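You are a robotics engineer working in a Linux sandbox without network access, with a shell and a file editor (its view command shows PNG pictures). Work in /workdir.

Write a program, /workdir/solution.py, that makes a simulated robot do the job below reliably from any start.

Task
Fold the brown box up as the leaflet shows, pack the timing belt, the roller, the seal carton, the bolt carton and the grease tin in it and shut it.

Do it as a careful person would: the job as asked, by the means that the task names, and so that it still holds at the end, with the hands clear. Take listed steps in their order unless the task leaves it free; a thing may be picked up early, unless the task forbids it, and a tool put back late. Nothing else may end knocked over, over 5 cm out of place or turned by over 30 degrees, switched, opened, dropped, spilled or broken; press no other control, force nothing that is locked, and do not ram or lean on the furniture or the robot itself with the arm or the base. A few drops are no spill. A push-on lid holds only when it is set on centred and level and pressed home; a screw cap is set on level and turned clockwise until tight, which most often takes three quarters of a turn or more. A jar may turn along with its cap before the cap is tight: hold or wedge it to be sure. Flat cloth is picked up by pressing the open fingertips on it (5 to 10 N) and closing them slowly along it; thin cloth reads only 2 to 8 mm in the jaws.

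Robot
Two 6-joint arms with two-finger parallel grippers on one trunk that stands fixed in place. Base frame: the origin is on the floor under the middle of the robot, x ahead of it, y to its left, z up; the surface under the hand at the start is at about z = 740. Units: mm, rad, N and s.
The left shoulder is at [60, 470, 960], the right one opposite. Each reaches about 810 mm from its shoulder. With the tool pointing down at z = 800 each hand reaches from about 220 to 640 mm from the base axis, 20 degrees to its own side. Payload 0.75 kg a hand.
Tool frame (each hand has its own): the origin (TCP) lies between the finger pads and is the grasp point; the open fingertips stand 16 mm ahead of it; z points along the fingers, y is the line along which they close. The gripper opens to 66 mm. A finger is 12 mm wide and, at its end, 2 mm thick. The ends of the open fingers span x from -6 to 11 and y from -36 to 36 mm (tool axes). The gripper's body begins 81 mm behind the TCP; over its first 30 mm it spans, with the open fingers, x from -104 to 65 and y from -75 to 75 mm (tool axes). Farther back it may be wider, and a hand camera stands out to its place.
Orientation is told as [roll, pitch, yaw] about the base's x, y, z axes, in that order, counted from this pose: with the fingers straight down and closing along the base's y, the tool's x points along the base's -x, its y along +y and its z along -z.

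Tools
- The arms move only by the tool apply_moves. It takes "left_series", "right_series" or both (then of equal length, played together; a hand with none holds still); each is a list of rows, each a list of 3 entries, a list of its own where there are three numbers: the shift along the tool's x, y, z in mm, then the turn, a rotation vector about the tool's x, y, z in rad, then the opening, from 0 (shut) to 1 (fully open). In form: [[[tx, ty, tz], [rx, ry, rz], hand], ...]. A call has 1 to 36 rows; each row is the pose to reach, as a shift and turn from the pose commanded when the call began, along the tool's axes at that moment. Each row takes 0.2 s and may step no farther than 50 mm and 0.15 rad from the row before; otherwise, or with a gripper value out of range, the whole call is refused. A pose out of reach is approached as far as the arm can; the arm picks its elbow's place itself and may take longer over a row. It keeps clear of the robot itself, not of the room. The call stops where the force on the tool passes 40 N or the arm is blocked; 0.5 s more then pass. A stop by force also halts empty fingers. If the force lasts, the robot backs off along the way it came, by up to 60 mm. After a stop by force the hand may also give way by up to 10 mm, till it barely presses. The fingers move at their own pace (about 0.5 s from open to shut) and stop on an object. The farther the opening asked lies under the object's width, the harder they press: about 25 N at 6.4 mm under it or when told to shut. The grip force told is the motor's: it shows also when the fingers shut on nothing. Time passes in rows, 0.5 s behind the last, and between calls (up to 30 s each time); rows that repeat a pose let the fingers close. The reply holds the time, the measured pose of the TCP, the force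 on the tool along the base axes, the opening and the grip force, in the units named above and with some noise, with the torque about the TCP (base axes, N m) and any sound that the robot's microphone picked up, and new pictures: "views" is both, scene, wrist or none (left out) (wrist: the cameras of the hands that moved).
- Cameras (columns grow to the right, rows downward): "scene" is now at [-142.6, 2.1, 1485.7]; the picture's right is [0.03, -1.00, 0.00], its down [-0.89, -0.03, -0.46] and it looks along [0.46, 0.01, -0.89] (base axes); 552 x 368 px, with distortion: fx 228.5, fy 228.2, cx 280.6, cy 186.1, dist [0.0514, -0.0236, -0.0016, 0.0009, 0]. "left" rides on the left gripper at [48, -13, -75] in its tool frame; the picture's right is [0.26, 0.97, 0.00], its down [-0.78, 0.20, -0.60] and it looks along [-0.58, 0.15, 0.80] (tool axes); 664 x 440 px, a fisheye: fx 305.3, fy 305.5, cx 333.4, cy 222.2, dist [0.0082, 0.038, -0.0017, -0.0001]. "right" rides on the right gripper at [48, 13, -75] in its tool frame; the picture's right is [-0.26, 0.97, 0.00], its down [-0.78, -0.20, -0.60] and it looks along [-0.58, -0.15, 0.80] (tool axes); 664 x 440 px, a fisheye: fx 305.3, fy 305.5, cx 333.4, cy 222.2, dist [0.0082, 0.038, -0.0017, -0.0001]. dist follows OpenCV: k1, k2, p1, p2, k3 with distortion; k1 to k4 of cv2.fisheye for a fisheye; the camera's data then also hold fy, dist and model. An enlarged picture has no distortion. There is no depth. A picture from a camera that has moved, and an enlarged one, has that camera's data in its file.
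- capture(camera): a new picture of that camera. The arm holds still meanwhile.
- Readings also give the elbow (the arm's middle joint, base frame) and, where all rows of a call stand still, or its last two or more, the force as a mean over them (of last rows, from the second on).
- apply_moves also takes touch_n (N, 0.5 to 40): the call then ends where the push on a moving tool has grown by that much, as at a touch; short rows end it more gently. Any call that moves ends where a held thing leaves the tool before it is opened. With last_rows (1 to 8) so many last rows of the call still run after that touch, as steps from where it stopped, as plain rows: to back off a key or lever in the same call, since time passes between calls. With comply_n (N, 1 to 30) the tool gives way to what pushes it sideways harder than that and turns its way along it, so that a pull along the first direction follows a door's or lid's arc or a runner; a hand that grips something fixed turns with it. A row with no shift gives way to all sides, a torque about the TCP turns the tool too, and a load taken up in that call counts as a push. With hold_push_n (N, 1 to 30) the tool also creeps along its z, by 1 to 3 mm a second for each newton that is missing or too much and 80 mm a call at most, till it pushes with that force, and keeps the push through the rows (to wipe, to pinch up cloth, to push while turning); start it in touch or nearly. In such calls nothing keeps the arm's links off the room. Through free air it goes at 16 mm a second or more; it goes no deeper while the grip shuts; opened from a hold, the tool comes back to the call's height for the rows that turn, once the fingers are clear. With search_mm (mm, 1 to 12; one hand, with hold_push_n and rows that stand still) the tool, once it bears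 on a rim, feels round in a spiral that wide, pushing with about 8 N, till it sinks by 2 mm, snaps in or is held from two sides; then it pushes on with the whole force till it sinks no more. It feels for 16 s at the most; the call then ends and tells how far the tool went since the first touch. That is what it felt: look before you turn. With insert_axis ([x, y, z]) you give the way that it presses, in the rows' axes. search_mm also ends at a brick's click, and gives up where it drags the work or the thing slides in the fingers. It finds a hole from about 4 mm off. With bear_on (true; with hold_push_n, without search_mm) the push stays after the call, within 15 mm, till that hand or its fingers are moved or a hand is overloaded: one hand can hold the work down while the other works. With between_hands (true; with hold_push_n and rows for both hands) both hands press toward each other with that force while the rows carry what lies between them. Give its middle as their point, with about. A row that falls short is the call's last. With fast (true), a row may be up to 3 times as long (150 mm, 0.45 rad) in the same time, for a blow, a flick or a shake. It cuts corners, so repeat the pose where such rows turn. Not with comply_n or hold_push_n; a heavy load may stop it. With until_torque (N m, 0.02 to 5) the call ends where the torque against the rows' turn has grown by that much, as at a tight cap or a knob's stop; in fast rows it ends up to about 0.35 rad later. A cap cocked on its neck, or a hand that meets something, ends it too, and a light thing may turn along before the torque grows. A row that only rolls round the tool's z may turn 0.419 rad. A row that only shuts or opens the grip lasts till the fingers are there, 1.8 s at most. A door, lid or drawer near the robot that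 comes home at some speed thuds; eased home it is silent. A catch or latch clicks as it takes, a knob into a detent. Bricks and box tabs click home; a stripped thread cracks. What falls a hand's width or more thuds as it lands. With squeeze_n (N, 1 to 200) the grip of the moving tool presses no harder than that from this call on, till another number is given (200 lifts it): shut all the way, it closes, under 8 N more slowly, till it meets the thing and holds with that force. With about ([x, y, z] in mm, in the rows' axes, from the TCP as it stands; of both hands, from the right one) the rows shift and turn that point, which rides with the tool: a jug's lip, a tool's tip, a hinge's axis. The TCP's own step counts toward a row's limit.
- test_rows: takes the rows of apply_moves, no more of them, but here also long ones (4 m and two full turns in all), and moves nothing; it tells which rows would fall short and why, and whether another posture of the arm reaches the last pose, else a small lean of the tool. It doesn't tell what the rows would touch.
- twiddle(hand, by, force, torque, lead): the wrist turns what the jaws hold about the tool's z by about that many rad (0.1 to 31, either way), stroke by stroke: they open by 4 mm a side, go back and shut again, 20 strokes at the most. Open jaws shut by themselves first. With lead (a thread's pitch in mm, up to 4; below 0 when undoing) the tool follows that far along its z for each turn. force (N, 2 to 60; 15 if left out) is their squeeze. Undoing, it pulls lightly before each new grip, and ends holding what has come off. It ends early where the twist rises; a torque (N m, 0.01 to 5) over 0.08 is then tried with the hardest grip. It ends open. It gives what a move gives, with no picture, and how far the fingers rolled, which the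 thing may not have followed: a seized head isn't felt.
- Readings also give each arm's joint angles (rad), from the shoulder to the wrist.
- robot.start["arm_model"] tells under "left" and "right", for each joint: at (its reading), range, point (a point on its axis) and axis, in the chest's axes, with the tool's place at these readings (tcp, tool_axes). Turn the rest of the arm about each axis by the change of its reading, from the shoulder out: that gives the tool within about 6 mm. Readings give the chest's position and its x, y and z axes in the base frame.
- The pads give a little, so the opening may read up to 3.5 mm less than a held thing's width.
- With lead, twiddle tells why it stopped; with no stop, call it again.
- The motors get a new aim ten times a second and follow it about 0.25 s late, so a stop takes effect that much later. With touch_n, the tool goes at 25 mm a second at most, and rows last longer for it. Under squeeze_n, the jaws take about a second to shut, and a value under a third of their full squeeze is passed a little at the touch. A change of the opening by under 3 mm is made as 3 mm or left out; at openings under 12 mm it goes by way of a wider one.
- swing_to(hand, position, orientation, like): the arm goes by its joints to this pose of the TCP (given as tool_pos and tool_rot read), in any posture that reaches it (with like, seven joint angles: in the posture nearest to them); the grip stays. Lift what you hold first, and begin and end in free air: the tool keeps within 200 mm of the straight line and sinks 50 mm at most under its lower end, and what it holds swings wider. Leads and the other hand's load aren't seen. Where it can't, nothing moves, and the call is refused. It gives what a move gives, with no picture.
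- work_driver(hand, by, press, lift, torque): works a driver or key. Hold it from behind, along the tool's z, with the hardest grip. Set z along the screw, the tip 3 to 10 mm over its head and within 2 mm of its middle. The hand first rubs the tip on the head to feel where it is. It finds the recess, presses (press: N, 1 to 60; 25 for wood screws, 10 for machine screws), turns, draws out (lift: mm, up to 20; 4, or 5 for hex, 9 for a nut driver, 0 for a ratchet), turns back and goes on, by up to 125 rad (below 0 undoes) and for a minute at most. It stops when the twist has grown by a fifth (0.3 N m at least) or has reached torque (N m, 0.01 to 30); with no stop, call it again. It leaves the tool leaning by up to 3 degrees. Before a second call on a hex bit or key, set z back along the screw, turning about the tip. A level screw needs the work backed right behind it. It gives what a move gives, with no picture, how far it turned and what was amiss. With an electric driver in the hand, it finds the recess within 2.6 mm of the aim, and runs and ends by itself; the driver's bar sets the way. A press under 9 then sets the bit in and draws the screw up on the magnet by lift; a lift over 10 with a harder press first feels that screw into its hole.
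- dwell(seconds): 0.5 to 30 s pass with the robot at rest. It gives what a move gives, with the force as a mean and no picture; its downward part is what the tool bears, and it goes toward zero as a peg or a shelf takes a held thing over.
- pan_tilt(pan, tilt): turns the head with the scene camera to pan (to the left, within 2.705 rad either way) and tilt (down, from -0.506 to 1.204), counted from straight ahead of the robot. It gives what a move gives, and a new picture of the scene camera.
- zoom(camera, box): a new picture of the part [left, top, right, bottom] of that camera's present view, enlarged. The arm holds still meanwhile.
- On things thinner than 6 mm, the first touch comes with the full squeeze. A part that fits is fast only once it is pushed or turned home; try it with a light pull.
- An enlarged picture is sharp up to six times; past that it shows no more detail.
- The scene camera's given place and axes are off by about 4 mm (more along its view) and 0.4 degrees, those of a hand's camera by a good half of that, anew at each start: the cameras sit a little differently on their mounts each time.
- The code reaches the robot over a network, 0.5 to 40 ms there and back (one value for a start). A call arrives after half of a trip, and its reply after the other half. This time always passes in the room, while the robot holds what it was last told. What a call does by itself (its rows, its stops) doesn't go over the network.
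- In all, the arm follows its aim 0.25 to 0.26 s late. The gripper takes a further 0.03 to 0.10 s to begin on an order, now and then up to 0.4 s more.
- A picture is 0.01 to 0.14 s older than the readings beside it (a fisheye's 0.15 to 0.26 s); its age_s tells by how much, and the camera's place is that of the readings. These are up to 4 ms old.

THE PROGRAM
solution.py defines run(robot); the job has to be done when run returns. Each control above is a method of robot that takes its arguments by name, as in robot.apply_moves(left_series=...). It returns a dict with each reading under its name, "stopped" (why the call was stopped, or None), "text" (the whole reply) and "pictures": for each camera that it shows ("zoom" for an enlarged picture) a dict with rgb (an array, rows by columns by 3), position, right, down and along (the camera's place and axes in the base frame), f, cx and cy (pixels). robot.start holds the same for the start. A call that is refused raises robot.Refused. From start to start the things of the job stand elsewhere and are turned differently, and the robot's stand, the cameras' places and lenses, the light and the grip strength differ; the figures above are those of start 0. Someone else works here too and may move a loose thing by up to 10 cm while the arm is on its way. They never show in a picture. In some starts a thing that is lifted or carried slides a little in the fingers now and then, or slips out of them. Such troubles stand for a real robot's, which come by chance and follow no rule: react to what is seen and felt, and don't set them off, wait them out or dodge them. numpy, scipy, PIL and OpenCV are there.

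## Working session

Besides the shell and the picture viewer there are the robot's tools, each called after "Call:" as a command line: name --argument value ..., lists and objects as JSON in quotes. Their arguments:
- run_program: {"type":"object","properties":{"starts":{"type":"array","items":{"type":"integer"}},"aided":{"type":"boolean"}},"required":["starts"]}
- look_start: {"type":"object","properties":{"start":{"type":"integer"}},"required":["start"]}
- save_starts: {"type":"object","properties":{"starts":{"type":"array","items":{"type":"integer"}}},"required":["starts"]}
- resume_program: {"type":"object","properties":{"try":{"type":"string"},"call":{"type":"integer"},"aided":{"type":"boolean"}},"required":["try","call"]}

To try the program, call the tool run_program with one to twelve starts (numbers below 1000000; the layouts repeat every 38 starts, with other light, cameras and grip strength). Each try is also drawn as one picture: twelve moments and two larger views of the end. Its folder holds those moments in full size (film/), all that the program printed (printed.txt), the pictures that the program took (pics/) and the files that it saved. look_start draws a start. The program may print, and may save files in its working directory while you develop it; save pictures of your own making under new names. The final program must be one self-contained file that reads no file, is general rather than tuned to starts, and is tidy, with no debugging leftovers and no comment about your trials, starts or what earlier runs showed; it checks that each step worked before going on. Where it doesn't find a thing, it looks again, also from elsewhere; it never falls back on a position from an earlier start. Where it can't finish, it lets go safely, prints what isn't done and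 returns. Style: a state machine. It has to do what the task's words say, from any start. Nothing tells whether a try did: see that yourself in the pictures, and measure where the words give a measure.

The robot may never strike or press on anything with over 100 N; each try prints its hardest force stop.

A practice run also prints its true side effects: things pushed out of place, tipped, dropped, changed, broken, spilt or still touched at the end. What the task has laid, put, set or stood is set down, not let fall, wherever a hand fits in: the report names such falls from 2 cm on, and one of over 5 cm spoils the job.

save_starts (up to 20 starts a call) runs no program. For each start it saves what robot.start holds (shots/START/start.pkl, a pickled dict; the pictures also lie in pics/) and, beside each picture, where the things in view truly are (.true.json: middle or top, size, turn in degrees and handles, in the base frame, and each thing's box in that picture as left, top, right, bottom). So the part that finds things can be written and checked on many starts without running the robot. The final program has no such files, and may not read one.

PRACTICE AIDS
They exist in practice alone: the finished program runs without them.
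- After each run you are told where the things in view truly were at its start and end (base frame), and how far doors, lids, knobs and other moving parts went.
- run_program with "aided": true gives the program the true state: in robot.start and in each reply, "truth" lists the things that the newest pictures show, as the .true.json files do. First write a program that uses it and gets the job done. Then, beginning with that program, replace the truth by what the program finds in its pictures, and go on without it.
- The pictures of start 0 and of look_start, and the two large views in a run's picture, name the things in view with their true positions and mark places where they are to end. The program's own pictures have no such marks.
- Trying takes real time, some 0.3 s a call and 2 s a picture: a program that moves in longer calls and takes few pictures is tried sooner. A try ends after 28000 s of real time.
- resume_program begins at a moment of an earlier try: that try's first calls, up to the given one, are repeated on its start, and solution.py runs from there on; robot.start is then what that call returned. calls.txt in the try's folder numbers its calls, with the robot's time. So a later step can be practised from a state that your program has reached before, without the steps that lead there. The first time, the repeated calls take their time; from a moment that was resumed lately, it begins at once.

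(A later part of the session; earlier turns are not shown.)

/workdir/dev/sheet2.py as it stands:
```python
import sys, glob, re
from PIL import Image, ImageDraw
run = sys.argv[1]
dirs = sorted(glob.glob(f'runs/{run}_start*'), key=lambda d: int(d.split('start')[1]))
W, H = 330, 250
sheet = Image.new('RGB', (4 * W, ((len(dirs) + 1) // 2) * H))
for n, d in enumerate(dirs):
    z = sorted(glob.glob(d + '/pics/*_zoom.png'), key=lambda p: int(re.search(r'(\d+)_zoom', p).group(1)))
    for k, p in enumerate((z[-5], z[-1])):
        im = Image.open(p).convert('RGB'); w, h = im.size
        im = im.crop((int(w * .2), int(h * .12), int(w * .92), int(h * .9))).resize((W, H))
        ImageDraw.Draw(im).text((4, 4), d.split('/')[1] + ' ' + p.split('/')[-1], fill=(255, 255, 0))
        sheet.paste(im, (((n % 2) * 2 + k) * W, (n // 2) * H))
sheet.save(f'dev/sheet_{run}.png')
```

View /workdir/dev/sheet_161.png

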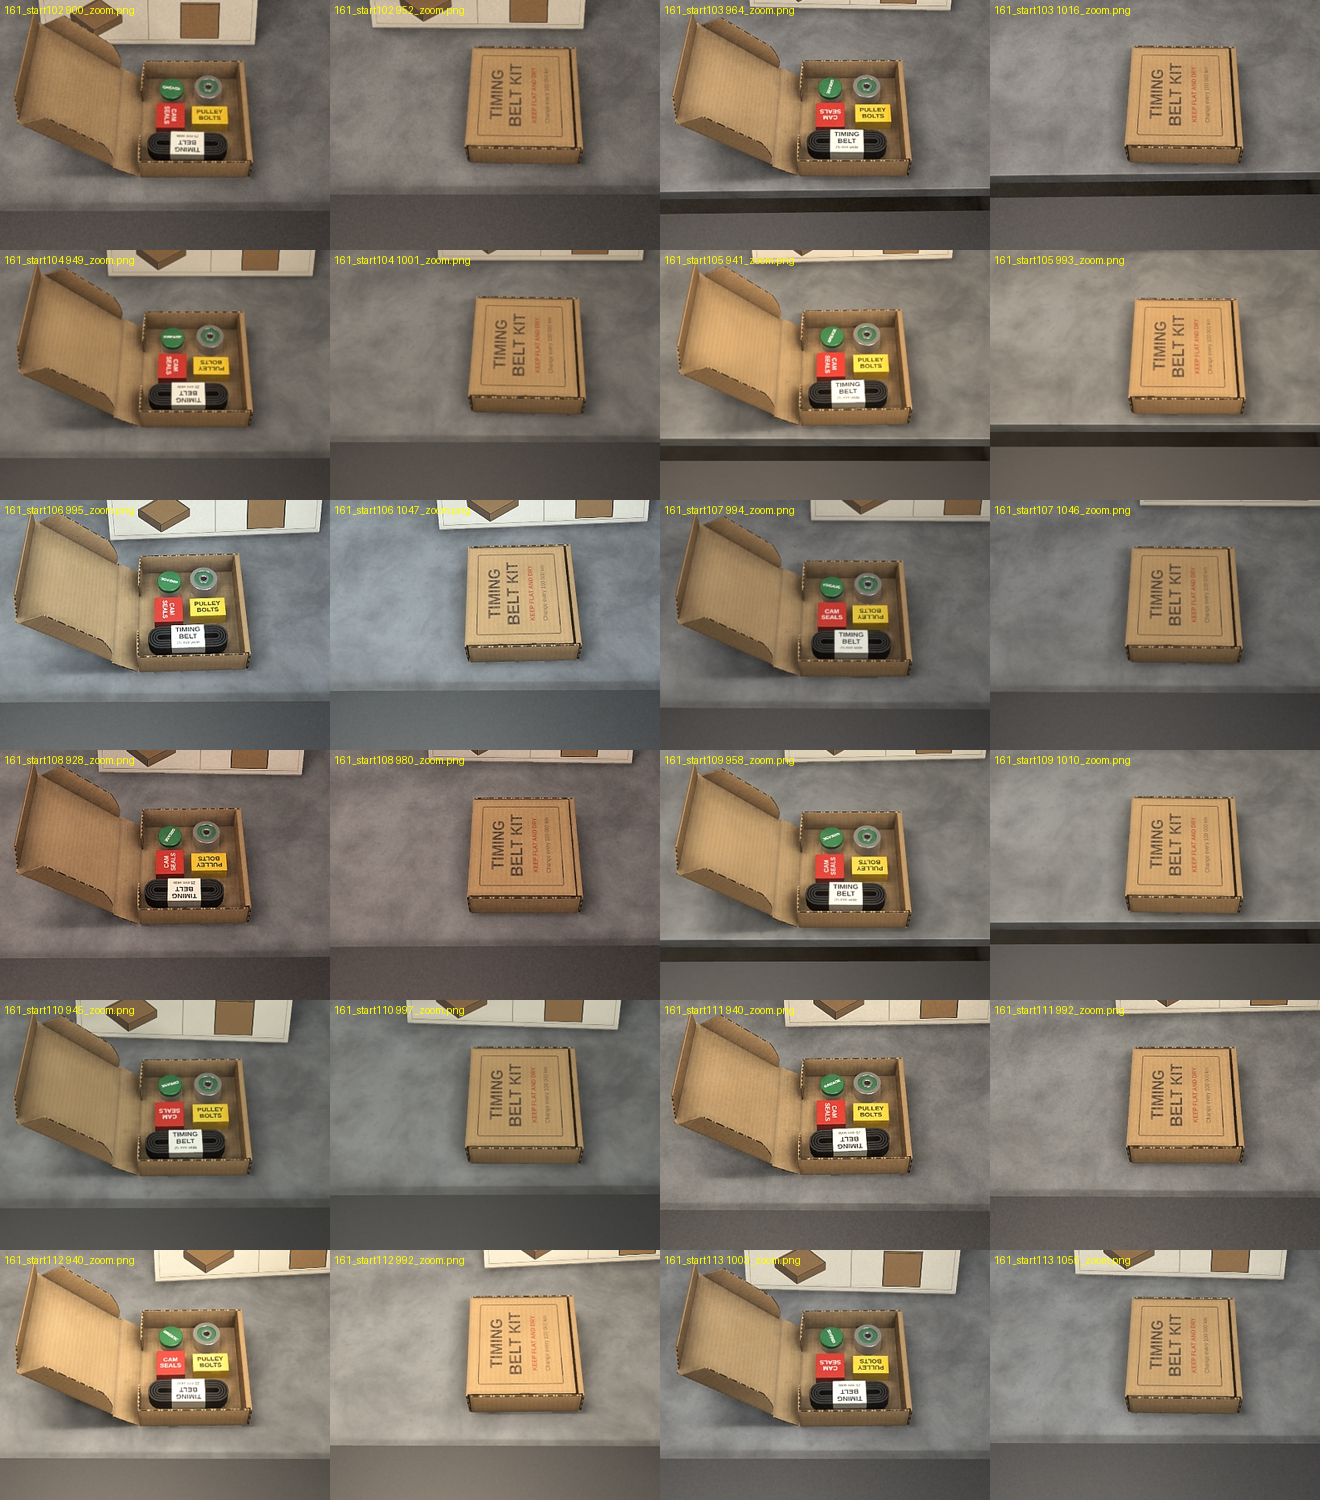

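Call:
run_program --starts '[152,153,154,155,156,157,158,159,160,161,162,163]'

```text
start 152: the program ran to its end; ended at 1728 s after 915 calls; force stops 0; side effects: none; picture: runs/162_start152/film.png
truly, at the start (base frame, mm): brown box middle [386.0, -140.0, 741.0], turned -10.0 degrees; timing belt middle [377.0, -413.0, 753.0], turned -6.0 degrees; brown box inside top [387.0, -138.0, 743.0], turned -10.0 degrees; roller middle [679.0, -340.0, 753.0], turned 98.0 degrees; seal carton middle [429.0, 380.0, 751.0], turned -71.0 degrees; bolt carton middle [488.0, 258.0, 752.0], turned 88.0 degrees; grease tin middle [315.0, 238.0, 752.0], turned 60.0 degrees; brown box left side middle [263.0, -118.0, 741.0], turned to 0.0 degrees (shut 90.0, open 0.0); brown box left lid wing middle [312.0, 106.0, 741.0], turned to 0.0 degrees (shut 90.0, open 0.0); brown box left front ear middle [242.0, -234.0, 741.0], turned to -0.0 degrees (shut 90.0, open 0.0); brown box front wall middle [366.0, -254.0, 741.0], turned to -0.0 degrees (shut 90.0, open 0.0); brown box left back ear middle [283.0, -5.0, 741.0], turned to 0.0 degrees (shut 90.0, open 0.0); brown box lid middle [426.0, 83.0, 741.0], turned to 0.0 degrees (shut 90.0, open 0.0); brown box back wall middle [406.0, -26.0, 741.0], turned to -0.0 degrees (shut 90.0, open 0.0); brown box wall top middle [362.0, -281.0, 741.0], turned to -0.0 degrees (shut 90.0, open 0.0); brown box lid flap middle [444.0, 187.0, 741.0], turned to 0.0 degrees (shut 90.0, open 0.0)
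truly, at the end (base frame, mm): brown box middle [377.0, -25.0, 741.0], turned 0.0 degrees; brown box inside top [377.0, -23.0, 743.0], turned 0.0 degrees; grease tin middle [442.0, 13.0, 755.0], turned 89.0 degrees; vice jaw middle [233.0, -830.0, 950.0], slid to -0.0 (shut 0.0, open 80.0); vice screw bar middle [158.0, -830.0, 926.0], turned to -0.0 degrees (shut 0.0, open 200.0); scrap tray middle [475.0, 660.0, 753.0], turned -90.0 degrees
truly, parts that move: brown box left side turns from 90 (shut) to 0 (open) degrees: 0 at the start, 0 to 158.9 on the way, 89.7 at the end; brown box left lid wing turns from 90 (shut) to 0 (open) degrees: 0 at the start, 0 to 159.9 on the way, 89.2 at the end; brown box left front ear turns from 90 (shut) to 0 (open) degrees: -0 at the start, -70.9 to 147 on the way, 89.6 at the end; brown box front wall turns from 90 (shut) to 0 (open) degrees: -0 at the start, -0.2 to 90.6 on the way, 89.4 at the end; brown box left back ear turns from 90 (shut) to 0 (open) degrees: 0 at the start, -70.9 to 155.8 on the way, 89.4 at the end; brown box lid turns from 90 (shut) to 0 (open) degrees: 0 at the start, -0.3 to 92.9 on the way, 92.9 at the end; brown box back wall turns from 90 (shut) to 0 (open) degrees: -0 at the start, -0.2 to 90.5 on the way, 87.3 at the end; brown box wall top turns from 90 (shut) to 0 (open) degrees: -0 at the start, -0 to 97.6 on the way, 94 at the end
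The box is folded, packed and shut.

start 153: the program ran to its end; ended at 1669 s after 895 calls; force stops 0; side effects: none; picture: runs/162_start153/film.png
truly, at the start (base frame, mm): brown box middle [422.0, -105.0, 741.0], turned -4.0 degrees; timing belt middle [437.0, -501.0, 753.0], turned -66.0 degrees; brown box inside top [422.0, -104.0, 743.0], turned -4.0 degrees; roller middle [279.0, -335.0, 753.0], turned -10.0 degrees; seal carton middle [477.0, 392.0, 751.0], turned 101.0 degrees; bolt carton middle [693.0, 340.0, 752.0], turned -98.0 degrees; grease tin middle [298.0, 277.0, 752.0], turned 91.0 degrees; brown box left side middle [297.0, -96.0, 741.0], turned to 0.0 degrees (shut 90.0, open 0.0); brown box left lid wing middle [324.0, 132.0, 741.0], turned to 0.0 degrees (shut 90.0, open 0.0); brown box left front ear middle [288.0, -213.0, 741.0], turned to -0.0 degrees (shut 90.0, open 0.0); brown box front wall middle [413.0, -221.0, 741.0], turned to -0.0 degrees (shut 90.0, open 0.0); brown box left back ear middle [306.0, 19.0, 741.0], turned to 0.0 degrees (shut 90.0, open 0.0); brown box lid middle [439.0, 120.0, 741.0], turned to 0.0 degrees (shut 90.0, open 0.0); brown box wall top middle [411.0, -248.0, 741.0], turned to -0.0 degrees (shut 90.0, open 0.0); brown box inner wall middle [409.0, -275.0, 741.0], turned to 0.0 degrees (shut 90.0, open 0.0); brown box lid flap middle [447.0, 226.0, 741.0], turned to 0.0 degrees (shut 90.0, open 0.0)
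truly, at the end (base frame, mm): brown box middle [378.0, -19.0, 741.0], turned 0.0 degrees; brown box inside top [378.0, -17.0, 743.0], turned 0.0 degrees; grease tin middle [441.0, 18.0, 755.0], turned -90.0 degrees; vice jaw middle [233.0, -780.0, 950.0], slid to -0.0 (shut 0.0, open 80.0); vice screw bar middle [158.0, -780.0, 926.0], turned to -0.0 degrees (shut 0.0, open 200.0); scrap tray middle [475.0, 710.0, 753.0], turned -90.0 degrees
truly, parts that move: brown box left side turns from 90 (shut) to 0 (open) degrees: 0 at the start, 0 to 158.3 on the way, 89.6 at the end; brown box left lid wing turns from 90 (shut) to 0 (open) degrees: 0 at the start, 0 to 161 on the way, 89.6 at the end; brown box left front ear turns from 90 (shut) to 0 (open) degrees: -0 at the start, -69.8 to 147.4 on the way, 89.6 at the end; brown box front wall turns from 90 (shut) to 0 (open) degrees: -0 at the start, -0.2 to 90.6 on the way, 89.4 at the end; brown box left back ear turns from 90 (shut) to 0 (open) degrees: 0 at the start, -69.8 to 156.4 on the way, 89.4 at the end; brown box lid turns from 90 (shut) to 0 (open) degrees: 0 at the start, -0.4 to 92.9 on the way, 92.9 at the end; brown box wall top turns from 90 (shut) to 0 (open) degrees: -0 at the start, -0.1 to 98.3 on the way, 93.8 at the end; brown box inner wall turns from 90 (shut) to 0 (open) degrees: 0 at the start, -0.1 to 109.5 on the way, 85.3 at the end
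The box is folded, packed and shut.

start 154: the program ran to its end; ended at 1726 s after 902 calls; force stops 0; side effects: none; picture: runs/162_start154/film.png
truly, at the start (base frame, mm): brown box middle [450.0, -161.0, 741.0], turned 22.0 degrees; timing belt middle [586.0, -441.0, 753.0], turned 124.0 degrees; brown box inside top [449.0, -160.0, 743.0], turned 22.0 degrees; roller middle [352.0, -389.0, 753.0], turned 175.0 degrees; seal carton middle [553.0, 198.0, 751.0], turned -159.0 degrees; bolt carton middle [350.0, 249.0, 752.0], turned -121.0 degrees; grease tin middle [645.0, 351.0, 752.0], turned 112.0 degrees; brown box lid middle [365.0, 49.0, 741.0], turned to 0.0 degrees (shut 90.0, open 0.0); brown box lid flap middle [326.0, 147.0, 741.0], turned to 0.0 degrees (shut 90.0, open 0.0); brown box left lid wing middle [257.0, 9.0, 741.0], turned to 0.0 degrees (shut 90.0, open 0.0); brown box right lid wing middle [472.0, 95.0, 741.0], turned to 0.0 degrees (shut 90.0, open 0.0); brown box back wall middle [406.0, -54.0, 741.0], turned to -0.0 degrees (shut 90.0, open 0.0); brown box left back ear middle [290.0, -101.0, 741.0], turned to 0.0 degrees (shut 90.0, open 0.0); brown box left side middle [333.0, -208.0, 741.0], turned to 0.0 degrees (shut 90.0, open 0.0); brown box right back ear middle [523.0, -8.0, 741.0], turned to 0.0 degrees (shut 90.0, open 0.0); brown box left front ear middle [377.0, -317.0, 741.0], turned to -0.0 degrees (shut 90.0, open 0.0)
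truly, at the end (base frame, mm): brown box middle [383.0, -21.0, 741.0], turned -1.0 degrees; brown box inside top [383.0, -19.0, 743.0], turned -1.0 degrees; roller middle [445.0, -50.0, 756.0], turned -7.0 degrees; seal carton middle [389.0, 16.0, 754.0], turned 90.0 degrees; bolt carton middle [385.0, -50.0, 755.0], turned 90.0 degrees; grease tin middle [447.0, 15.0, 755.0], turned 145.0 degrees; vice jaw middle [283.0, -830.0, 950.0], slid to -0.0 (shut 0.0, open 80.0); vice screw bar middle [208.0, -830.0, 926.0], turned to -0.0 degrees (shut 0.0, open 200.0); scrap tray middle [525.0, 660.0, 753.0], turned -90.0 degrees
truly, parts that move: brown box lid turns from 90 (shut) to 0 (open) degrees: 0 at the start, -0.3 to 92.9 on the way, 92.9 at the end; brown box lid flap turns from 90 (shut) to 0 (open) degrees: 0 at the start, 0 to 109.7 on the way, 86.7 at the end; brown box left lid wing turns from 90 (shut) to 0 (open) degrees: 0 at the start, 0 to 160.9 on the way, 88.6 at the end; brown box right lid wing turns from 90 (shut) to 0 (open) degrees: 0 at the start, 0 to 161.9 on the way, 87.8 at the end; brown box back wall turns from 90 (shut) to 0 (open) degrees: -0 at the start, -0.2 to 90.5 on the way, 87.3 at the end; brown box left back ear turns from 90 (shut) to 0 (open) degrees: 0 at the start, -68.3 to 160 on the way, 89.4 at the end; brown box left side turns from 90 (shut) to 0 (open) degrees: 0 at the start, 0 to 157.6 on the way, 89.7 at the end; brown box right back ear turns from 90 (shut) to 0 (open) degrees: 0 at the start, -73.4 to 155.5 on the way, 89.4 at the end
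The box is folded, packed and shut.

start 155: the program ran to its end; ended at 1721 s after 918 calls; force stops 0; side effects: none; picture: runs/162_start155/film.png
truly, at the start (base frame, mm): brown box middle [471.0, -45.0, 741.0], turned -5.0 degrees; timing belt middle [647.0, -276.0, 753.0], turned -160.0 degrees; brown box inside top [471.0, -44.0, 743.0], turned -5.0 degrees; roller middle [495.0, -353.0, 753.0], turned -121.0 degrees; seal carton middle [696.0, 361.0, 751.0], turned 65.0 degrees; bolt carton middle [569.0, 406.0, 752.0], turned -100.0 degrees; grease tin middle [358.0, 323.0, 752.0], turned 149.0 degrees; brown box left lid wing middle [375.0, 193.0, 741.0], turned to 0.0 degrees (shut 90.0, open 0.0); brown box lid middle [490.0, 180.0, 741.0], turned to 0.0 degrees (shut 90.0, open 0.0); brown box lid flap middle [499.0, 286.0, 741.0], turned to 0.0 degrees (shut 90.0, open 0.0); brown box left back ear middle [355.0, 80.0, 741.0], turned to 0.0 degrees (shut 90.0, open 0.0); brown box back wall middle [480.0, 70.0, 741.0], turned to -0.0 degrees (shut 90.0, open 0.0); brown box right lid wing middle [605.0, 174.0, 741.0], turned to 0.0 degrees (shut 90.0, open 0.0); brown box left side middle [346.0, -35.0, 741.0], turned to 0.0 degrees (shut 90.0, open 0.0); brown box left front ear middle [336.0, -152.0, 741.0], turned to -0.0 degrees (shut 90.0, open 0.0); brown box right back ear middle [605.0, 59.0, 741.0], turned to 0.0 degrees (shut 90.0, open 0.0)
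truly, at the end (base frame, mm): brown box middle [373.0, -24.0, 741.0], turned -1.0 degrees; brown box inside top [373.0, -23.0, 743.0], turned -1.0 degrees; grease tin middle [437.0, 10.0, 755.0], turned -34.0 degrees; vice jaw middle [283.0, -730.0, 950.0], slid to -0.0 (shut 0.0, open 80.0); vice screw bar middle [208.0, -730.0, 926.0], turned to -0.0 degrees (shut 0.0, open 200.0)
truly, parts that move: brown box left lid wing turns from 90 (shut) to 0 (open) degrees: 0 at the start, 0 to 159.3 on the way, 89 at the end; brown box lid turns from 90 (shut) to 0 (open) degrees: 0 at the start, -0.3 to 92.8 on the way, 92.8 at the end; brown box lid flap turns from 90 (shut) to 0 (open) degrees: 0 at the start, 0 to 110.2 on the way, 86.7 at the end; brown box left back ear turns from 90 (shut) to 0 (open) degrees: 0 at the start, -71.5 to 159.3 on the way, 89.4 at the end; brown box back wall turns from 90 (shut) to 0 (open) degrees: -0 at the start, -0.2 to 90.5 on the way, 87.3 at the end; brown box right lid wing turns from 90 (shut) to 0 (open) degrees: 0 at the start, 0 to 161.6 on the way, 89.5 at the end; brown box left side turns from 90 (shut) to 0 (open) degrees: 0 at the start, 0 to 158.8 on the way, 89.6 at the end; brown box left front ear turns from 90 (shut) to 0 (open) degrees: -0 at the start, -71.5 to 149.5 on the way, 89.6 at the end
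Failed to raise the near side: the timing belt is not in the fingers.
The box is folded, packed and shut.

start 156: the program ran to its end; ended at 1784 s after 943 calls; force stops 0; side effects: none; picture: runs/162_start156/film.png
truly, at the start (base frame, mm): brown box middle [346.0, -86.0, 741.0], turned -12.0 degrees; timing belt middle [657.0, -327.0, 753.0], turned -144.0 degrees; brown box inside top [346.0, -85.0, 743.0], turned -12.0 degrees; roller middle [399.0, -413.0, 753.0], turned -76.0 degrees; seal carton middle [380.0, 447.0, 751.0], turned 168.0 degrees; bolt carton middle [367.0, 325.0, 752.0], turned 3.0 degrees; grease tin middle [564.0, 351.0, 752.0], turned -109.0 degrees; brown box front wall middle [322.0, -200.0, 741.0], turned to -0.0 degrees (shut 90.0, open 0.0); brown box wall top middle [317.0, -227.0, 741.0], turned to -0.0 degrees (shut 90.0, open 0.0); brown box inner wall middle [312.0, -253.0, 741.0], turned to 0.0 degrees (shut 90.0, open 0.0); brown box left side middle [222.0, -61.0, 741.0], turned to 0.0 degrees (shut 90.0, open 0.0); brown box right side middle [469.0, -111.0, 741.0], turned to 0.0 degrees (shut 90.0, open 0.0); brown box left front ear middle [199.0, -176.0, 741.0], turned to -0.0 degrees (shut 90.0, open 0.0); brown box right front ear middle [445.0, -226.0, 741.0], turned to -0.0 degrees (shut 90.0, open 0.0); brown box back wall middle [369.0, 27.0, 741.0], turned to -0.0 degrees (shut 90.0, open 0.0); brown box left lid wing middle [278.0, 162.0, 741.0], turned to 0.0 degrees (shut 90.0, open 0.0)
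truly, at the end (base frame, mm): brown box middle [387.0, -21.0, 741.0], turned 0.0 degrees; brown box inside top [387.0, -20.0, 743.0], turned 0.0 degrees; grease tin middle [451.0, 18.0, 755.0], turned -17.0 degrees; vice jaw middle [233.0, -780.0, 950.0], slid to -0.0 (shut 0.0, open 80.0); vice screw bar middle [158.0, -780.0, 926.0], turned to -0.0 degrees (shut 0.0, open 200.0); scrap tray middle [475.0, 710.0, 753.0], turned -90.0 degrees
truly, parts that move: brown box front wall turns from 90 (shut) to 0 (open) degrees: -0 at the start, -1.4 to 90.6 on the way, 89.4 at the end; brown box wall top turns from 90 (shut) to 0 (open) degrees: -0 at the start, -0 to 97.5 on the way, 93.1 at the end; brown box inner wall turns from 90 (shut) to 0 (open) degrees: 0 at the start, 0 to 109.6 on the way, 86.1 at the end; brown box left side turns from 90 (shut) to 0 (open) degrees: 0 at the start, 0 to 158.8 on the way, 89.5 at the end; brown box right side turns from 90 (shut) to 0 (open) degrees: 0 at the start, 0 to 160.4 on the way, 89.6 at the end; brown box left front ear turns from 90 (shut) to 0 (open) degrees: -0 at the start, -71.6 to 146.5 on the way, 89.6 at the end; brown box right front ear turns from 90 (shut) to 0 (open) degrees: -0 at the start, -76.5 to 147.3 on the way, 89.6 at the end; brown box back wall turns from 90 (shut) to 0 (open) degrees: -0 at the start, -0.2 to 90.5 on the way, 87.3 at the end
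Failed to pack the seal carton: a part slipped out of the fingers.
The box is folded, packed and shut.

start 157: the program ran to its end; ended at 1896 s after 1021 calls; force stops 0; side effects: none; picture: runs/162_start157/film.png
truly, at the start (base frame, mm): brown box middle [308.0, -122.0, 741.0], turned 1.0 degrees; timing belt middle [408.0, -385.0, 753.0], turned -127.0 degrees; brown box inside top [308.0, -120.0, 743.0], turned 1.0 degrees; roller middle [512.0, -302.0, 753.0], turned -93.0 degrees; seal carton middle [299.0, 355.0, 751.0], turned -32.0 degrees; bolt carton middle [604.0, 268.0, 752.0], turned -135.0 degrees; grease tin middle [457.0, 260.0, 752.0], turned -174.0 degrees; brown box front wall middle [310.0, -238.0, 741.0], turned to -0.0 degrees (shut 90.0, open 0.0); brown box right front ear middle [435.0, -237.0, 741.0], turned to -0.0 degrees (shut 90.0, open 0.0); brown box right side middle [433.0, -120.0, 741.0], turned to 0.0 degrees (shut 90.0, open 0.0); brown box wall top middle [310.0, -265.0, 741.0], turned to -0.0 degrees (shut 90.0, open 0.0); brown box inner wall middle [310.0, -292.0, 741.0], turned to 0.0 degrees (shut 90.0, open 0.0); brown box lid middle [304.0, 104.0, 741.0], turned to 0.0 degrees (shut 90.0, open 0.0); brown box right back ear middle [431.0, -5.0, 741.0], turned to 0.0 degrees (shut 90.0, open 0.0); brown box back wall middle [306.0, -6.0, 741.0], turned to -0.0 degrees (shut 90.0, open 0.0); brown box left front ear middle [184.0, -241.0, 741.0], turned to -0.0 degrees (shut 90.0, open 0.0)
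truly, at the end (base frame, mm): brown box middle [381.0, -26.0, 741.0], turned -1.0 degrees; brown box inside top [381.0, -24.0, 743.0], turned -1.0 degrees; grease tin middle [445.0, 13.0, 755.0], turned 7.0 degrees; vice jaw middle [133.0, -780.0, 950.0], slid to -0.0 (shut 0.0, open 80.0); scrap tray middle [375.0, 710.0, 753.0], turned -90.0 degrees
truly, parts that move: brown box front wall turns from 90 (shut) to 0 (open) degrees: -0 at the start, -0.2 to 90.6 on the way, 89.4 at the end; brown box right front ear turns from 90 (shut) to 0 (open) degrees: -0 at the start, -77.1 to 144.6 on the way, 89.6 at the end; brown box right side turns from 90 (shut) to 0 (open) degrees: 0 at the start, 0 to 160.5 on the way, 89.6 at the end; brown box wall top turns from 90 (shut) to 0 (open) degrees: -0 at the start, -0 to 97.5 on the way, 93.7 at the end; brown box inner wall turns from 90 (shut) to 0 (open) degrees: 0 at the start, 0 to 109.6 on the way, 85.4 at the end; brown box lid turns from 90 (shut) to 0 (open) degrees: 0 at the start, -0.4 to 92.9 on the way, 92.9 at the end; brown box right back ear turns from 90 (shut) to 0 (open) degrees: 0 at the start, -77.1 to 157 on the way, 89.4 at the end; brown box back wall turns from 90 (shut) to 0 (open) degrees: -0 at the start, -0.2 to 90.5 on the way, 87.4 at the end
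The box is folded, packed and shut.

start 158: the program ran to its end; ended at 1825 s after 960 calls; force stops 0; side effects: none; picture: runs/162_start158/film.png
truly, at the start (base frame, mm): brown box middle [462.0, -27.0, 741.0], turned 11.0 degrees; timing belt middle [616.0, -286.0, 753.0], turned 109.0 degrees; brown box inside top [462.0, -25.0, 743.0], turned 11.0 degrees; roller middle [327.0, -289.0, 753.0], turned 152.0 degrees; seal carton middle [423.0, 463.0, 751.0], turned -150.0 degrees; bolt carton middle [667.0, 389.0, 752.0], turned -57.0 degrees; grease tin middle [524.0, 447.0, 752.0], turned 101.0 degrees; brown box lid middle [420.0, 195.0, 741.0], turned to 0.0 degrees (shut 90.0, open 0.0); brown box left lid wing middle [305.0, 177.0, 741.0], turned to 0.0 degrees (shut 90.0, open 0.0); brown box left side middle [338.0, -50.0, 741.0], turned to 0.0 degrees (shut 90.0, open 0.0); brown box left front ear middle [361.0, -166.0, 741.0], turned to -0.0 degrees (shut 90.0, open 0.0); brown box lid flap middle [400.0, 300.0, 741.0], turned to 0.0 degrees (shut 90.0, open 0.0); brown box back wall middle [440.0, 87.0, 741.0], turned to -0.0 degrees (shut 90.0, open 0.0); brown box left back ear middle [317.0, 63.0, 741.0], turned to 0.0 degrees (shut 90.0, open 0.0); brown box front wall middle [484.0, -141.0, 741.0], turned to -0.0 degrees (shut 90.0, open 0.0); brown box right lid wing middle [533.0, 220.0, 741.0], turned to 0.0 degrees (shut 90.0, open 0.0)
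truly, at the end (base frame, mm): brown box middle [381.0, -27.0, 741.0], turned -1.0 degrees; brown box inside top [381.0, -26.0, 743.0], turned -1.0 degrees; grease tin middle [446.0, 9.0, 755.0], turned -144.0 degrees; vice jaw middle [283.0, -680.0, 950.0], slid to -0.0 (shut 0.0, open 80.0); vice screw bar middle [208.0, -680.0, 926.0], turned to -0.0 degrees (shut 0.0, open 200.0)
truly, parts that move: brown box lid turns from 90 (shut) to 0 (open) degrees: 0 at the start, -0.3 to 92.9 on the way, 92.9 at the end; brown box left lid wing turns from 90 (shut) to 0 (open) degrees: 0 at the start, 0 to 160 on the way, 88.9 at the end; brown box left side turns from 90 (shut) to 0 (open) degrees: 0 at the start, 0 to 159.6 on the way, 89.7 at the end; brown box left front ear turns from 90 (shut) to 0 (open) degrees: -0 at the start, -74.3 to 148.4 on the way, 89.6 at the end; brown box lid flap turns from 90 (shut) to 0 (open) degrees: 0 at the start, 0 to 111.7 on the way, 86.7 at the end; brown box back wall turns from 90 (shut) to 0 (open) degrees: -0 at the start, -0.2 to 90.5 on the way, 87.3 at the end; brown box left back ear turns from 90 (shut) to 0 (open) degrees: 0 at the start, -74.2 to 159.6 on the way, 89.4 at the end; brown box front wall turns from 90 (shut) to 0 (open) degrees: -0 at the start, -0.2 to 90.5 on the way, 89.4 at the end
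Failed to pack the roller: the roller is not where it was.
Failed to pack the roller: a part slipped out of the fingers.
The box is folded, packed and shut.

start 159: the program ran to its end; ended at 1806 s after 973 calls; force stops 0; side effects: none; picture: runs/162_start159/film.png
truly, at the start (base frame, mm): brown box middle [349.0, -81.0, 741.0], turned 11.0 degrees; timing belt middle [383.0, -401.0, 753.0], turned 156.0 degrees; brown box inside top [348.0, -79.0, 743.0], turned 11.0 degrees; roller middle [521.0, -365.0, 753.0], turned -140.0 degrees; seal carton middle [497.0, 331.0, 751.0], turned 178.0 degrees; bolt carton middle [639.0, 281.0, 752.0], turned -27.0 degrees; grease tin middle [379.0, 334.0, 752.0], turned 161.0 degrees; brown box lid middle [306.0, 141.0, 741.0], turned to 0.0 degrees (shut 90.0, open 0.0); brown box back wall middle [327.0, 33.0, 741.0], turned to -0.0 degrees (shut 90.0, open 0.0); brown box right lid wing middle [419.0, 166.0, 741.0], turned to 0.0 degrees (shut 90.0, open 0.0); brown box right back ear middle [450.0, 56.0, 741.0], turned to 0.0 degrees (shut 90.0, open 0.0); brown box lid flap middle [286.0, 246.0, 741.0], turned to 0.0 degrees (shut 90.0, open 0.0); brown box front wall middle [370.0, -195.0, 741.0], turned to -0.0 degrees (shut 90.0, open 0.0); brown box left lid wing middle [192.0, 123.0, 741.0], turned to 0.0 degrees (shut 90.0, open 0.0); brown box wall top middle [376.0, -221.0, 741.0], turned to -0.0 degrees (shut 90.0, open 0.0); brown box left side middle [225.0, -104.0, 741.0], turned to 0.0 degrees (shut 90.0, open 0.0)
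truly, at the end (base frame, mm): brown box middle [384.0, -25.0, 741.0], turned -1.0 degrees; brown box inside top [384.0, -23.0, 743.0], turned -1.0 degrees; grease tin middle [449.0, 14.0, 755.0], turned -19.0 degrees; vice jaw middle [183.0, -780.0, 950.0], slid to -0.0 (shut 0.0, open 80.0); vice screw bar middle [108.0, -780.0, 926.0], turned to -0.0 degrees (shut 0.0, open 200.0); scrap tray middle [425.0, 710.0, 753.0], turned -90.0 degrees
truly, parts that move: brown box lid turns from 90 (shut) to 0 (open) degrees: 0 at the start, -0.4 to 92.8 on the way, 92.8 at the end; brown box back wall turns from 90 (shut) to 0 (open) degrees: -0 at the start, -0.2 to 90.5 on the way, 87.3 at the end; brown box right lid wing turns from 90 (shut) to 0 (open) degrees: 0 at the start, 0 to 160.5 on the way, 87.8 at the end; brown box right back ear turns from 90 (shut) to 0 (open) degrees: 0 at the start, -76.1 to 156.2 on the way, 89.4 at the end; brown box lid flap turns from 90 (shut) to 0 (open) degrees: 0 at the start, 0 to 108.7 on the way, 86.8 at the end; brown box front wall turns from 90 (shut) to 0 (open) degrees: -0 at the start, -0.2 to 90.7 on the way, 89.4 at the end; brown box left lid wing turns from 90 (shut) to 0 (open) degrees: 0 at the start, 0 to 157.6 on the way, 88.8 at the end; brown box wall top turns from 90 (shut) to 0 (open) degrees: -0 at the start, -0.1 to 97.4 on the way, 93.9 at the end
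Failed to pack the roller: a part slipped out of the fingers.
The box is folded, packed and shut.

start 160: the program ran to its end; ended at 1794 s after 936 calls; force stops 0; side effects: none; picture: runs/162_start160/film.png
truly, at the start (base frame, mm): brown box middle [440.0, -31.0, 741.0], turned 21.0 degrees; timing belt middle [650.0, -291.0, 753.0], turned 123.0 degrees; brown box inside top [439.0, -29.0, 743.0], turned 21.0 degrees; roller middle [338.0, -337.0, 753.0], turned 136.0 degrees; seal carton middle [572.0, 373.0, 751.0], turned -51.0 degrees; bolt carton middle [411.0, 435.0, 752.0], turned -66.0 degrees; grease tin middle [702.0, 471.0, 752.0], turned 134.0 degrees; brown box left side middle [322.0, -75.0, 741.0], turned to 0.0 degrees (shut 90.0, open 0.0); brown box left front ear middle [364.0, -185.0, 741.0], turned to -0.0 degrees (shut 90.0, open 0.0); brown box front wall middle [481.0, -139.0, 741.0], turned to -0.0 degrees (shut 90.0, open 0.0); brown box left back ear middle [282.0, 33.0, 741.0], turned to 0.0 degrees (shut 90.0, open 0.0); brown box wall top middle [490.0, -165.0, 741.0], turned to -0.0 degrees (shut 90.0, open 0.0); brown box inner wall middle [500.0, -190.0, 741.0], turned to 0.0 degrees (shut 90.0, open 0.0); brown box back wall middle [399.0, 78.0, 741.0], turned to -0.0 degrees (shut 90.0, open 0.0); brown box lid flap middle [323.0, 280.0, 741.0], turned to 0.0 degrees (shut 90.0, open 0.0); brown box lid middle [360.0, 181.0, 741.0], turned to 0.0 degrees (shut 90.0, open 0.0)
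truly, at the end (base frame, mm): brown box middle [381.0, -18.0, 741.0], turned -1.0 degrees; brown box inside top [381.0, -16.0, 743.0], turned -1.0 degrees; grease tin middle [438.0, 21.0, 755.0], turned 133.0 degrees; vice jaw middle [283.0, -680.0, 950.0], slid to -0.0 (shut 0.0, open 80.0); vice screw bar middle [208.0, -680.0, 926.0], turned to -0.0 degrees (shut 0.0, open 200.0)
truly, parts that move: brown box left side turns from 90 (shut) to 0 (open) degrees: 0 at the start, 0 to 158.6 on the way, 89.5 at the end; brown box left front ear turns from 90 (shut) to 0 (open) degrees: -0 at the start, -70.9 to 148.7 on the way, 89.6 at the end; brown box front wall turns from 90 (shut) to 0 (open) degrees: -0 at the start, -0.2 to 90.6 on the way, 89.4 at the end; brown box left back ear turns from 90 (shut) to 0 (open) degrees: 0 at the start, -70.9 to 157.3 on the way, 89.4 at the end; brown box wall top turns from 90 (shut) to 0 (open) degrees: -0 at the start, -0 to 98 on the way, 92.8 at the end; brown box inner wall turns from 90 (shut) to 0 (open) degrees: 0 at the start, -1.4 to 109.9 on the way, 86.4 at the end; brown box back wall turns from 90 (shut) to 0 (open) degrees: -0 at the start, -0.2 to 90.5 on the way, 87.4 at the end; brown box lid flap turns from 90 (shut) to 0 (open) degrees: 0 at the start, 0 to 110.3 on the way, 86.7 at the end
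Failed to pack the bolt carton: the bolt carton had tipped over.
The box is folded, packed and shut.

start 161: the program ran to its end; ended at 1867 s after 999 calls; force stops 0; side effects: none; picture: runs/162_start161/film.png
truly, at the start (base frame, mm): brown box middle [424.0, -45.0, 741.0], turned 24.0 degrees; timing belt middle [679.0, -362.0, 753.0], turned 136.0 degrees; brown box inside top [423.0, -44.0, 743.0], turned 24.0 degrees; roller middle [486.0, -381.0, 753.0], turned 6.0 degrees; seal carton middle [325.0, 376.0, 751.0], turned -63.0 degrees; bolt carton middle [467.0, 343.0, 752.0], turned -101.0 degrees; grease tin middle [560.0, 255.0, 752.0], turned -109.0 degrees; brown box lid middle [332.0, 162.0, 741.0], turned to -0.0 degrees (shut 90.0, open 0.0); brown box right lid wing middle [437.0, 212.0, 741.0], turned to 0.0 degrees (shut 90.0, open 0.0); brown box back wall middle [377.0, 61.0, 741.0], turned to -0.0 degrees (shut 90.0, open 0.0); brown box right back ear middle [492.0, 111.0, 741.0], turned to 0.0 degrees (shut 90.0, open 0.0); brown box lid flap middle [289.0, 259.0, 741.0], turned to 0.0 degrees (shut 90.0, open 0.0); brown box left lid wing middle [225.0, 118.0, 741.0], turned to 0.0 degrees (shut 90.0, open 0.0); brown box left back ear middle [263.0, 9.0, 741.0], turned to 0.0 degrees (shut 90.0, open 0.0); brown box left side middle [309.0, -96.0, 741.0], turned to 0.0 degrees (shut 90.0, open 0.0); brown box right side middle [539.0, 6.0, 741.0], turned to 0.0 degrees (shut 90.0, open 0.0)
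truly, at the end (base frame, mm): brown box middle [385.0, -21.0, 741.0], turned -1.0 degrees; brown box inside top [385.0, -20.0, 743.0], turned -1.0 degrees; grease tin middle [448.0, 16.0, 755.0], turned 9.0 degrees; vice jaw middle [283.0, -780.0, 950.0], slid to -0.0 (shut 0.0, open 80.0); vice screw bar middle [208.0, -780.0, 926.0], turned to -0.0 degrees (shut 0.0, open 200.0); scrap tray middle [525.0, 710.0, 753.0], turned -90.0 degrees
truly, parts that move: brown box lid turns from 90 (shut) to 0 (open) degrees: -0 at the start, -0.3 to 92.9 on the way, 92.9 at the end; brown box right lid wing turns from 90 (shut) to 0 (open) degrees: 0 at the start, 0 to 162.1 on the way, 92.8 at the end; brown box back wall turns from 90 (shut) to 0 (open) degrees: -0 at the start, -0.2 to 90.5 on the way, 87.4 at the end; brown box right back ear turns from 90 (shut) to 0 (open) degrees: 0 at the start, -71.6 to 156.8 on the way, 89.4 at the end; brown box lid flap turns from 90 (shut) to 0 (open) degrees: 0 at the start, 0 to 107.4 on the way, 86.7 at the end; brown box left lid wing turns from 90 (shut) to 0 (open) degrees: 0 at the start, 0 to 158.9 on the way, 88.2 at the end; brown box left back ear turns from 90 (shut) to 0 (open) degrees: 0 at the start, -69.8 to 157.4 on the way, 89.4 at the end; brown box left side turns from 90 (shut) to 0 (open) degrees: 0 at the start, 0 to 158.7 on the way, 89.7 at the end
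The box is folded, packed and shut.

start 162: the program ran to its end; ended at 1818 s after 950 calls; force stops 0; side effects: none; picture: runs/162_start162/film.png
truly, at the start (base frame, mm): brown box middle [361.0, -129.0, 741.0], turned -1.0 degrees; timing belt middle [648.0, -448.0, 753.0], turned -67.0 degrees; brown box inside top [361.0, -127.0, 743.0], turned -1.0 degrees; roller middle [395.0, -496.0, 753.0], turned -18.0 degrees; seal carton middle [543.0, 185.0, 751.0], turned -55.0 degrees; bolt carton middle [401.0, 294.0, 752.0], turned -42.0 degrees; grease tin middle [700.0, 180.0, 752.0], turned 137.0 degrees; brown box lid middle [366.0, 97.0, 741.0], turned to 0.0 degrees (shut 90.0, open 0.0); brown box back wall middle [364.0, -13.0, 741.0], turned to -0.0 degrees (shut 90.0, open 0.0); brown box front wall middle [358.0, -245.0, 741.0], turned to -0.0 degrees (shut 90.0, open 0.0); brown box wall top middle [357.0, -272.0, 741.0], turned to -0.0 degrees (shut 90.0, open 0.0); brown box left lid wing middle [251.0, 103.0, 741.0], turned to 0.0 degrees (shut 90.0, open 0.0); brown box inner wall middle [357.0, -299.0, 741.0], turned to 0.0 degrees (shut 90.0, open 0.0); brown box left back ear middle [238.0, -11.0, 741.0], turned to 0.0 degrees (shut 90.0, open 0.0); brown box right lid wing middle [482.0, 98.0, 741.0], turned to 0.0 degrees (shut 90.0, open 0.0); brown box left front ear middle [232.0, -243.0, 741.0], turned to -0.0 degrees (shut 90.0, open 0.0)
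truly, at the end (base frame, mm): brown box middle [379.0, -21.0, 741.0], turned -1.0 degrees; brown box inside top [379.0, -20.0, 743.0], turned -1.0 degrees; grease tin middle [440.0, 16.0, 755.0], turned 166.0 degrees; scrap tray middle [425.0, 610.0, 753.0], turned -90.0 degrees; vice jaw middle [183.0, -880.0, 950.0], slid to -0.0 (shut 0.0, open 80.0)
truly, parts that move: brown box lid turns from 90 (shut) to 0 (open) degrees: 0 at the start, -0.3 to 92.9 on the way, 92.9 at the end; brown box back wall turns from 90 (shut) to 0 (open) degrees: -0 at the start, -0.2 to 90.5 on the way, 87.3 at the end; brown box front wall turns from 90 (shut) to 0 (open) degrees: -0 at the start, -0.2 to 90.6 on the way, 89.4 at the end; brown box wall top turns from 90 (shut) to 0 (open) degrees: -0 at the start, -0 to 97.9 on the way, 94 at the end; brown box left lid wing turns from 90 (shut) to 0 (open) degrees: 0 at the start, 0 to 160.8 on the way, 89.6 at the end; brown box inner wall turns from 90 (shut) to 0 (open) degrees: 0 at the start, -0.5 to 109.8 on the way, 85.2 at the end; brown box left back ear turns from 90 (shut) to 0 (open) degrees: 0 at the start, -67.3 to 157.1 on the way, 89.4 at the end; brown box right lid wing turns from 90 (shut) to 0 (open) degrees: 0 at the start, 0 to 158.1 on the way, 87.8 at the end
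Failed to pack the timing belt: the timing belt is not in the fingers.
The box is folded, packed and shut.

start 163: the program ran to its end; ended at 1787 s after 947 calls; force stops 0; side effects: none; picture: runs/162_start163/film.png
truly, at the start (base frame, mm): brown box middle [477.0, -79.0, 741.0], turned 27.0 degrees; timing belt middle [700.0, -286.0, 753.0], turned 37.0 degrees; brown box inside top [476.0, -78.0, 743.0], turned 27.0 degrees; roller middle [428.0, -304.0, 753.0], turned 153.0 degrees; seal carton middle [526.0, 370.0, 751.0], turned -70.0 degrees; bolt carton middle [550.0, 467.0, 752.0], turned -25.0 degrees; grease tin middle [599.0, 282.0, 752.0], turned 30.0 degrees; brown box left side middle [365.0, -136.0, 741.0], turned to 0.0 degrees (shut 90.0, open 0.0); brown box lid middle [375.0, 123.0, 741.0], turned to 0.0 degrees (shut 90.0, open 0.0); brown box lid flap middle [327.0, 217.0, 741.0], turned to 0.0 degrees (shut 90.0, open 0.0); brown box left front ear middle [419.0, -241.0, 741.0], turned to -0.0 degrees (shut 90.0, open 0.0); brown box left lid wing middle [270.0, 73.0, 741.0], turned to 0.0 degrees (shut 90.0, open 0.0); brown box left back ear middle [313.0, -33.0, 741.0], turned to 0.0 degrees (shut 90.0, open 0.0); brown box front wall middle [530.0, -182.0, 741.0], turned to -0.0 degrees (shut 90.0, open 0.0); brown box back wall middle [425.0, 24.0, 741.0], turned to -0.0 degrees (shut 90.0, open 0.0); brown box wall top middle [542.0, -207.0, 741.0], turned to -0.0 degrees (shut 90.0, open 0.0)
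truly, at the end (base frame, mm): brown box middle [378.0, -26.0, 741.0], turned -1.0 degrees; brown box inside top [378.0, -25.0, 743.0], turned -1.0 degrees; roller middle [439.0, -56.0, 756.0], turned -27.0 degrees; bolt carton middle [379.0, -57.0, 755.0], turned -91.0 degrees; grease tin middle [441.0, 11.0, 755.0], turned 93.0 degrees; vice jaw middle [283.0, -730.0, 950.0], slid to -0.0 (shut 0.0, open 80.0); vice screw bar middle [208.0, -730.0, 926.0], turned to -0.0 degrees (shut 0.0, open 200.0)
truly, parts that move: brown box left side turns from 90 (shut) to 0 (open) degrees: 0 at the start, 0 to 158.1 on the way, 89.7 at the end; brown box lid turns from 90 (shut) to 0 (open) degrees: 0 at the start, -0.3 to 92.8 on the way, 92.8 at the end; brown box lid flap turns from 90 (shut) to 0 (open) degrees: 0 at the start, 0 to 108.5 on the way, 86.8 at the end; brown box left front ear turns from 90 (shut) to 0 (open) degrees: -0 at the start, -67.9 to 145.3 on the way, 89.6 at the end; brown box left lid wing turns from 90 (shut) to 0 (open) degrees: 0 at the start, 0 to 161.4 on the way, 88.5 at the end; brown box left back ear turns from 90 (shut) to 0 (open) degrees: 0 at the start, -67.9 to 156.5 on the way, 89.4 at the end; brown box front wall turns from 90 (shut) to 0 (open) degrees: -0 at the start, -0.2 to 90.9 on the way, 89.4 at the end; brown box back wall turns from 90 (shut) to 0 (open) degrees: -0 at the start, -0.2 to 90.5 on the way, 87.3 at the end
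Failed to raise the near side: the grease tin is not in the fingers.
The box is folded, packed and shut.
```

```bash
cd /workdir && python3 dev/sheet2.py 162
```

```text
(no output)
```

View /workdir/dev/sheet_162.png

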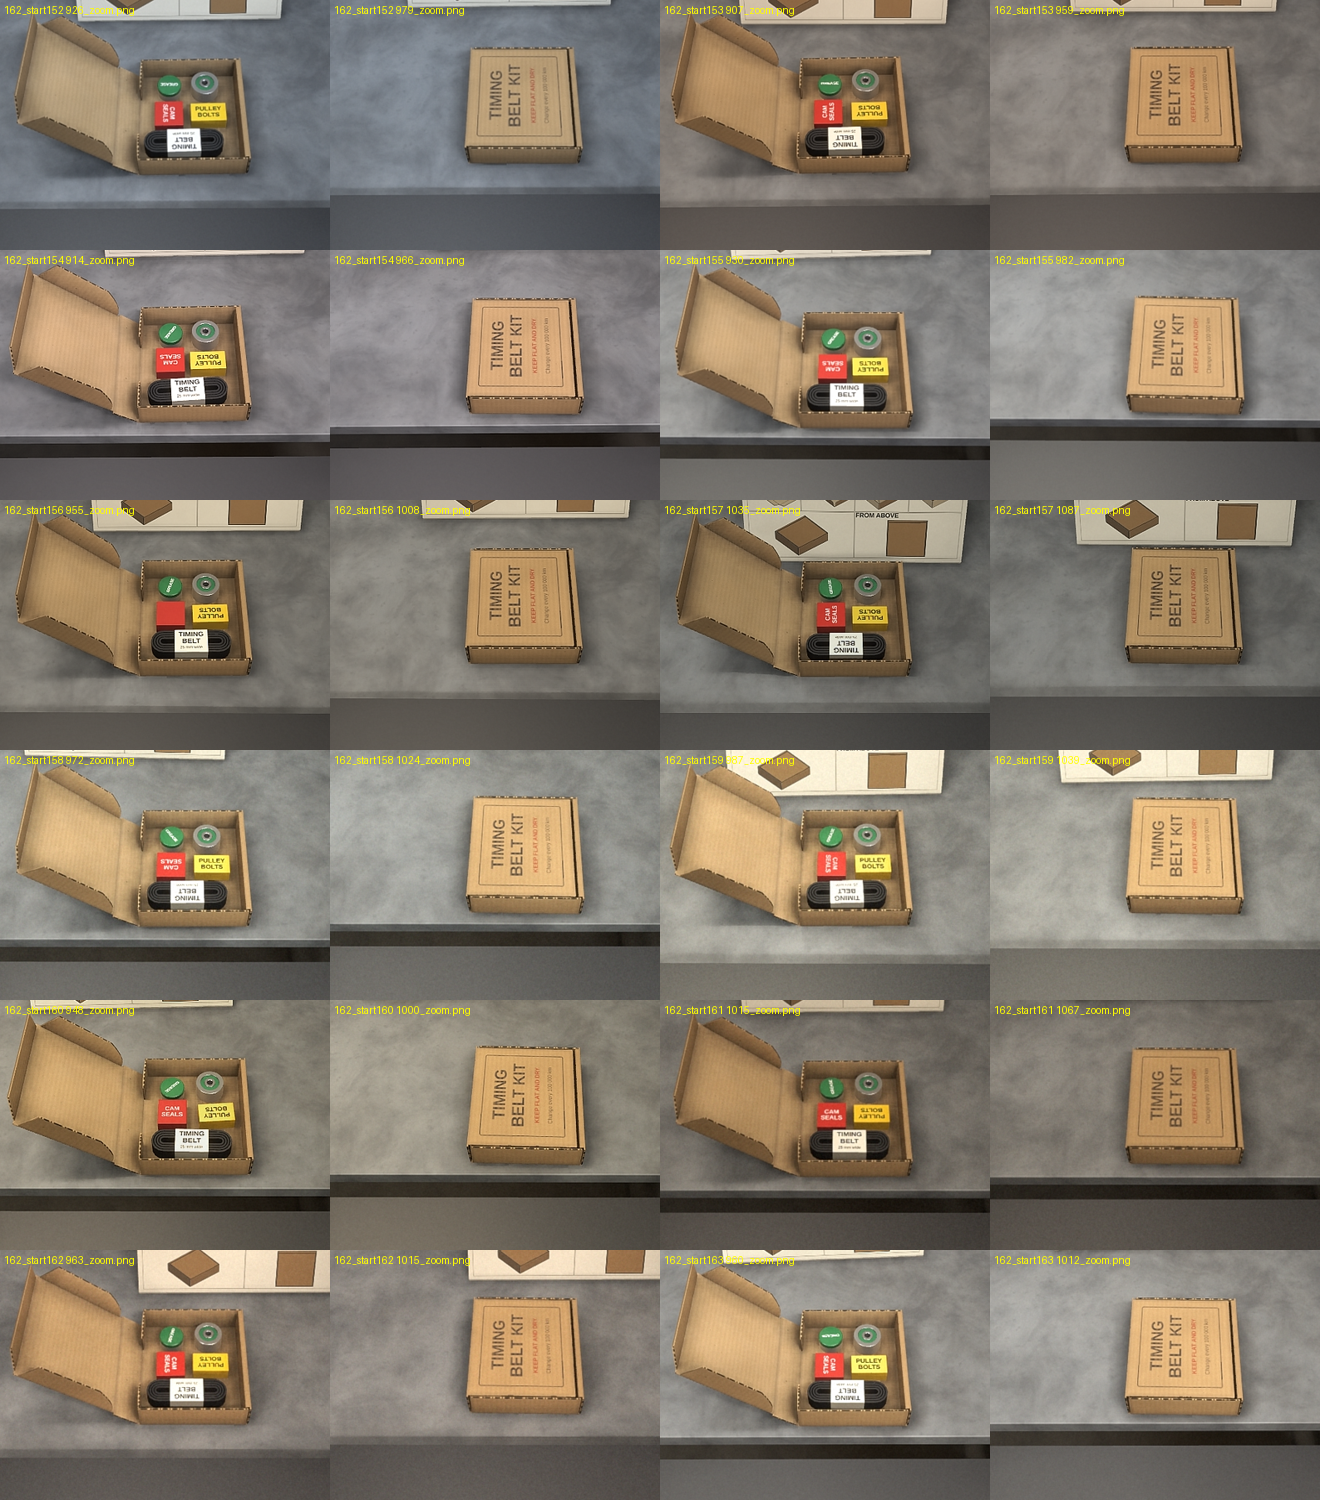

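```bash
cd /workdir && cat runs/162_start160/printed.txt; python3 - <<'EOF'
import glob, re
from PIL import Image, ImageDraw
d='runs/162_start160'
z = sorted(glob.glob(d + '/pics/*.png'), key=lambda p: int(re.search(r'/(\d+)_[a-z]+\.png', p).group(1)))
print([p.split('/')[-1] for p in z[-42:]])
ims=[p for p in z if p.endswith('left.png')][-6:]
W,H=440,292
sheet=Image.new('RGB',(3*W,2*H))
for n,p in enumerate(ims):
    im=Image.open(p).convert('RGB').resize((W,H)); ImageDraw.Draw(im).text((4,4),p.split('/')[-1],fill=(255,255,0)); sheet.paste(im,((n%3)*W,(n//3)*H))
sheet.save('dev/look160.png')
EOF
```

```text
Failed to pack the bolt carton: the bolt carton had tipped over.
The box is folded, packed and shut.
['767_zoom.png', '768_zoom.png', '774_zoom.png', '776_zoom.png', '777_left.png', '802_zoom.png', '803_left.png', '812_zoom.png', '826_zoom.png', '827_zoom.png', '828_zoom.png', '830_right.png', '847_zoom.png', '848_zoom.png', '849_zoom.png', '850_zoom.png', '852_right.png', '869_zoom.png', '870_zoom.png', '871_zoom.png', '872_zoom.png', '874_left.png', '890_zoom.png', '891_zoom.png', '892_zoom.png', '893_zoom.png', '895_left.png', '904_zoom.png', '905_zoom.png', '907_left.png', '925_zoom.png', '926_zoom.png', '927_zoom.png', '928_zoom.png', '930_left.png', '946_zoom.png', '947_zoom.png', '948_zoom.png', '955_zoom.png', '962_zoom.png', '976_zoom.png', '1000_zoom.png']
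```

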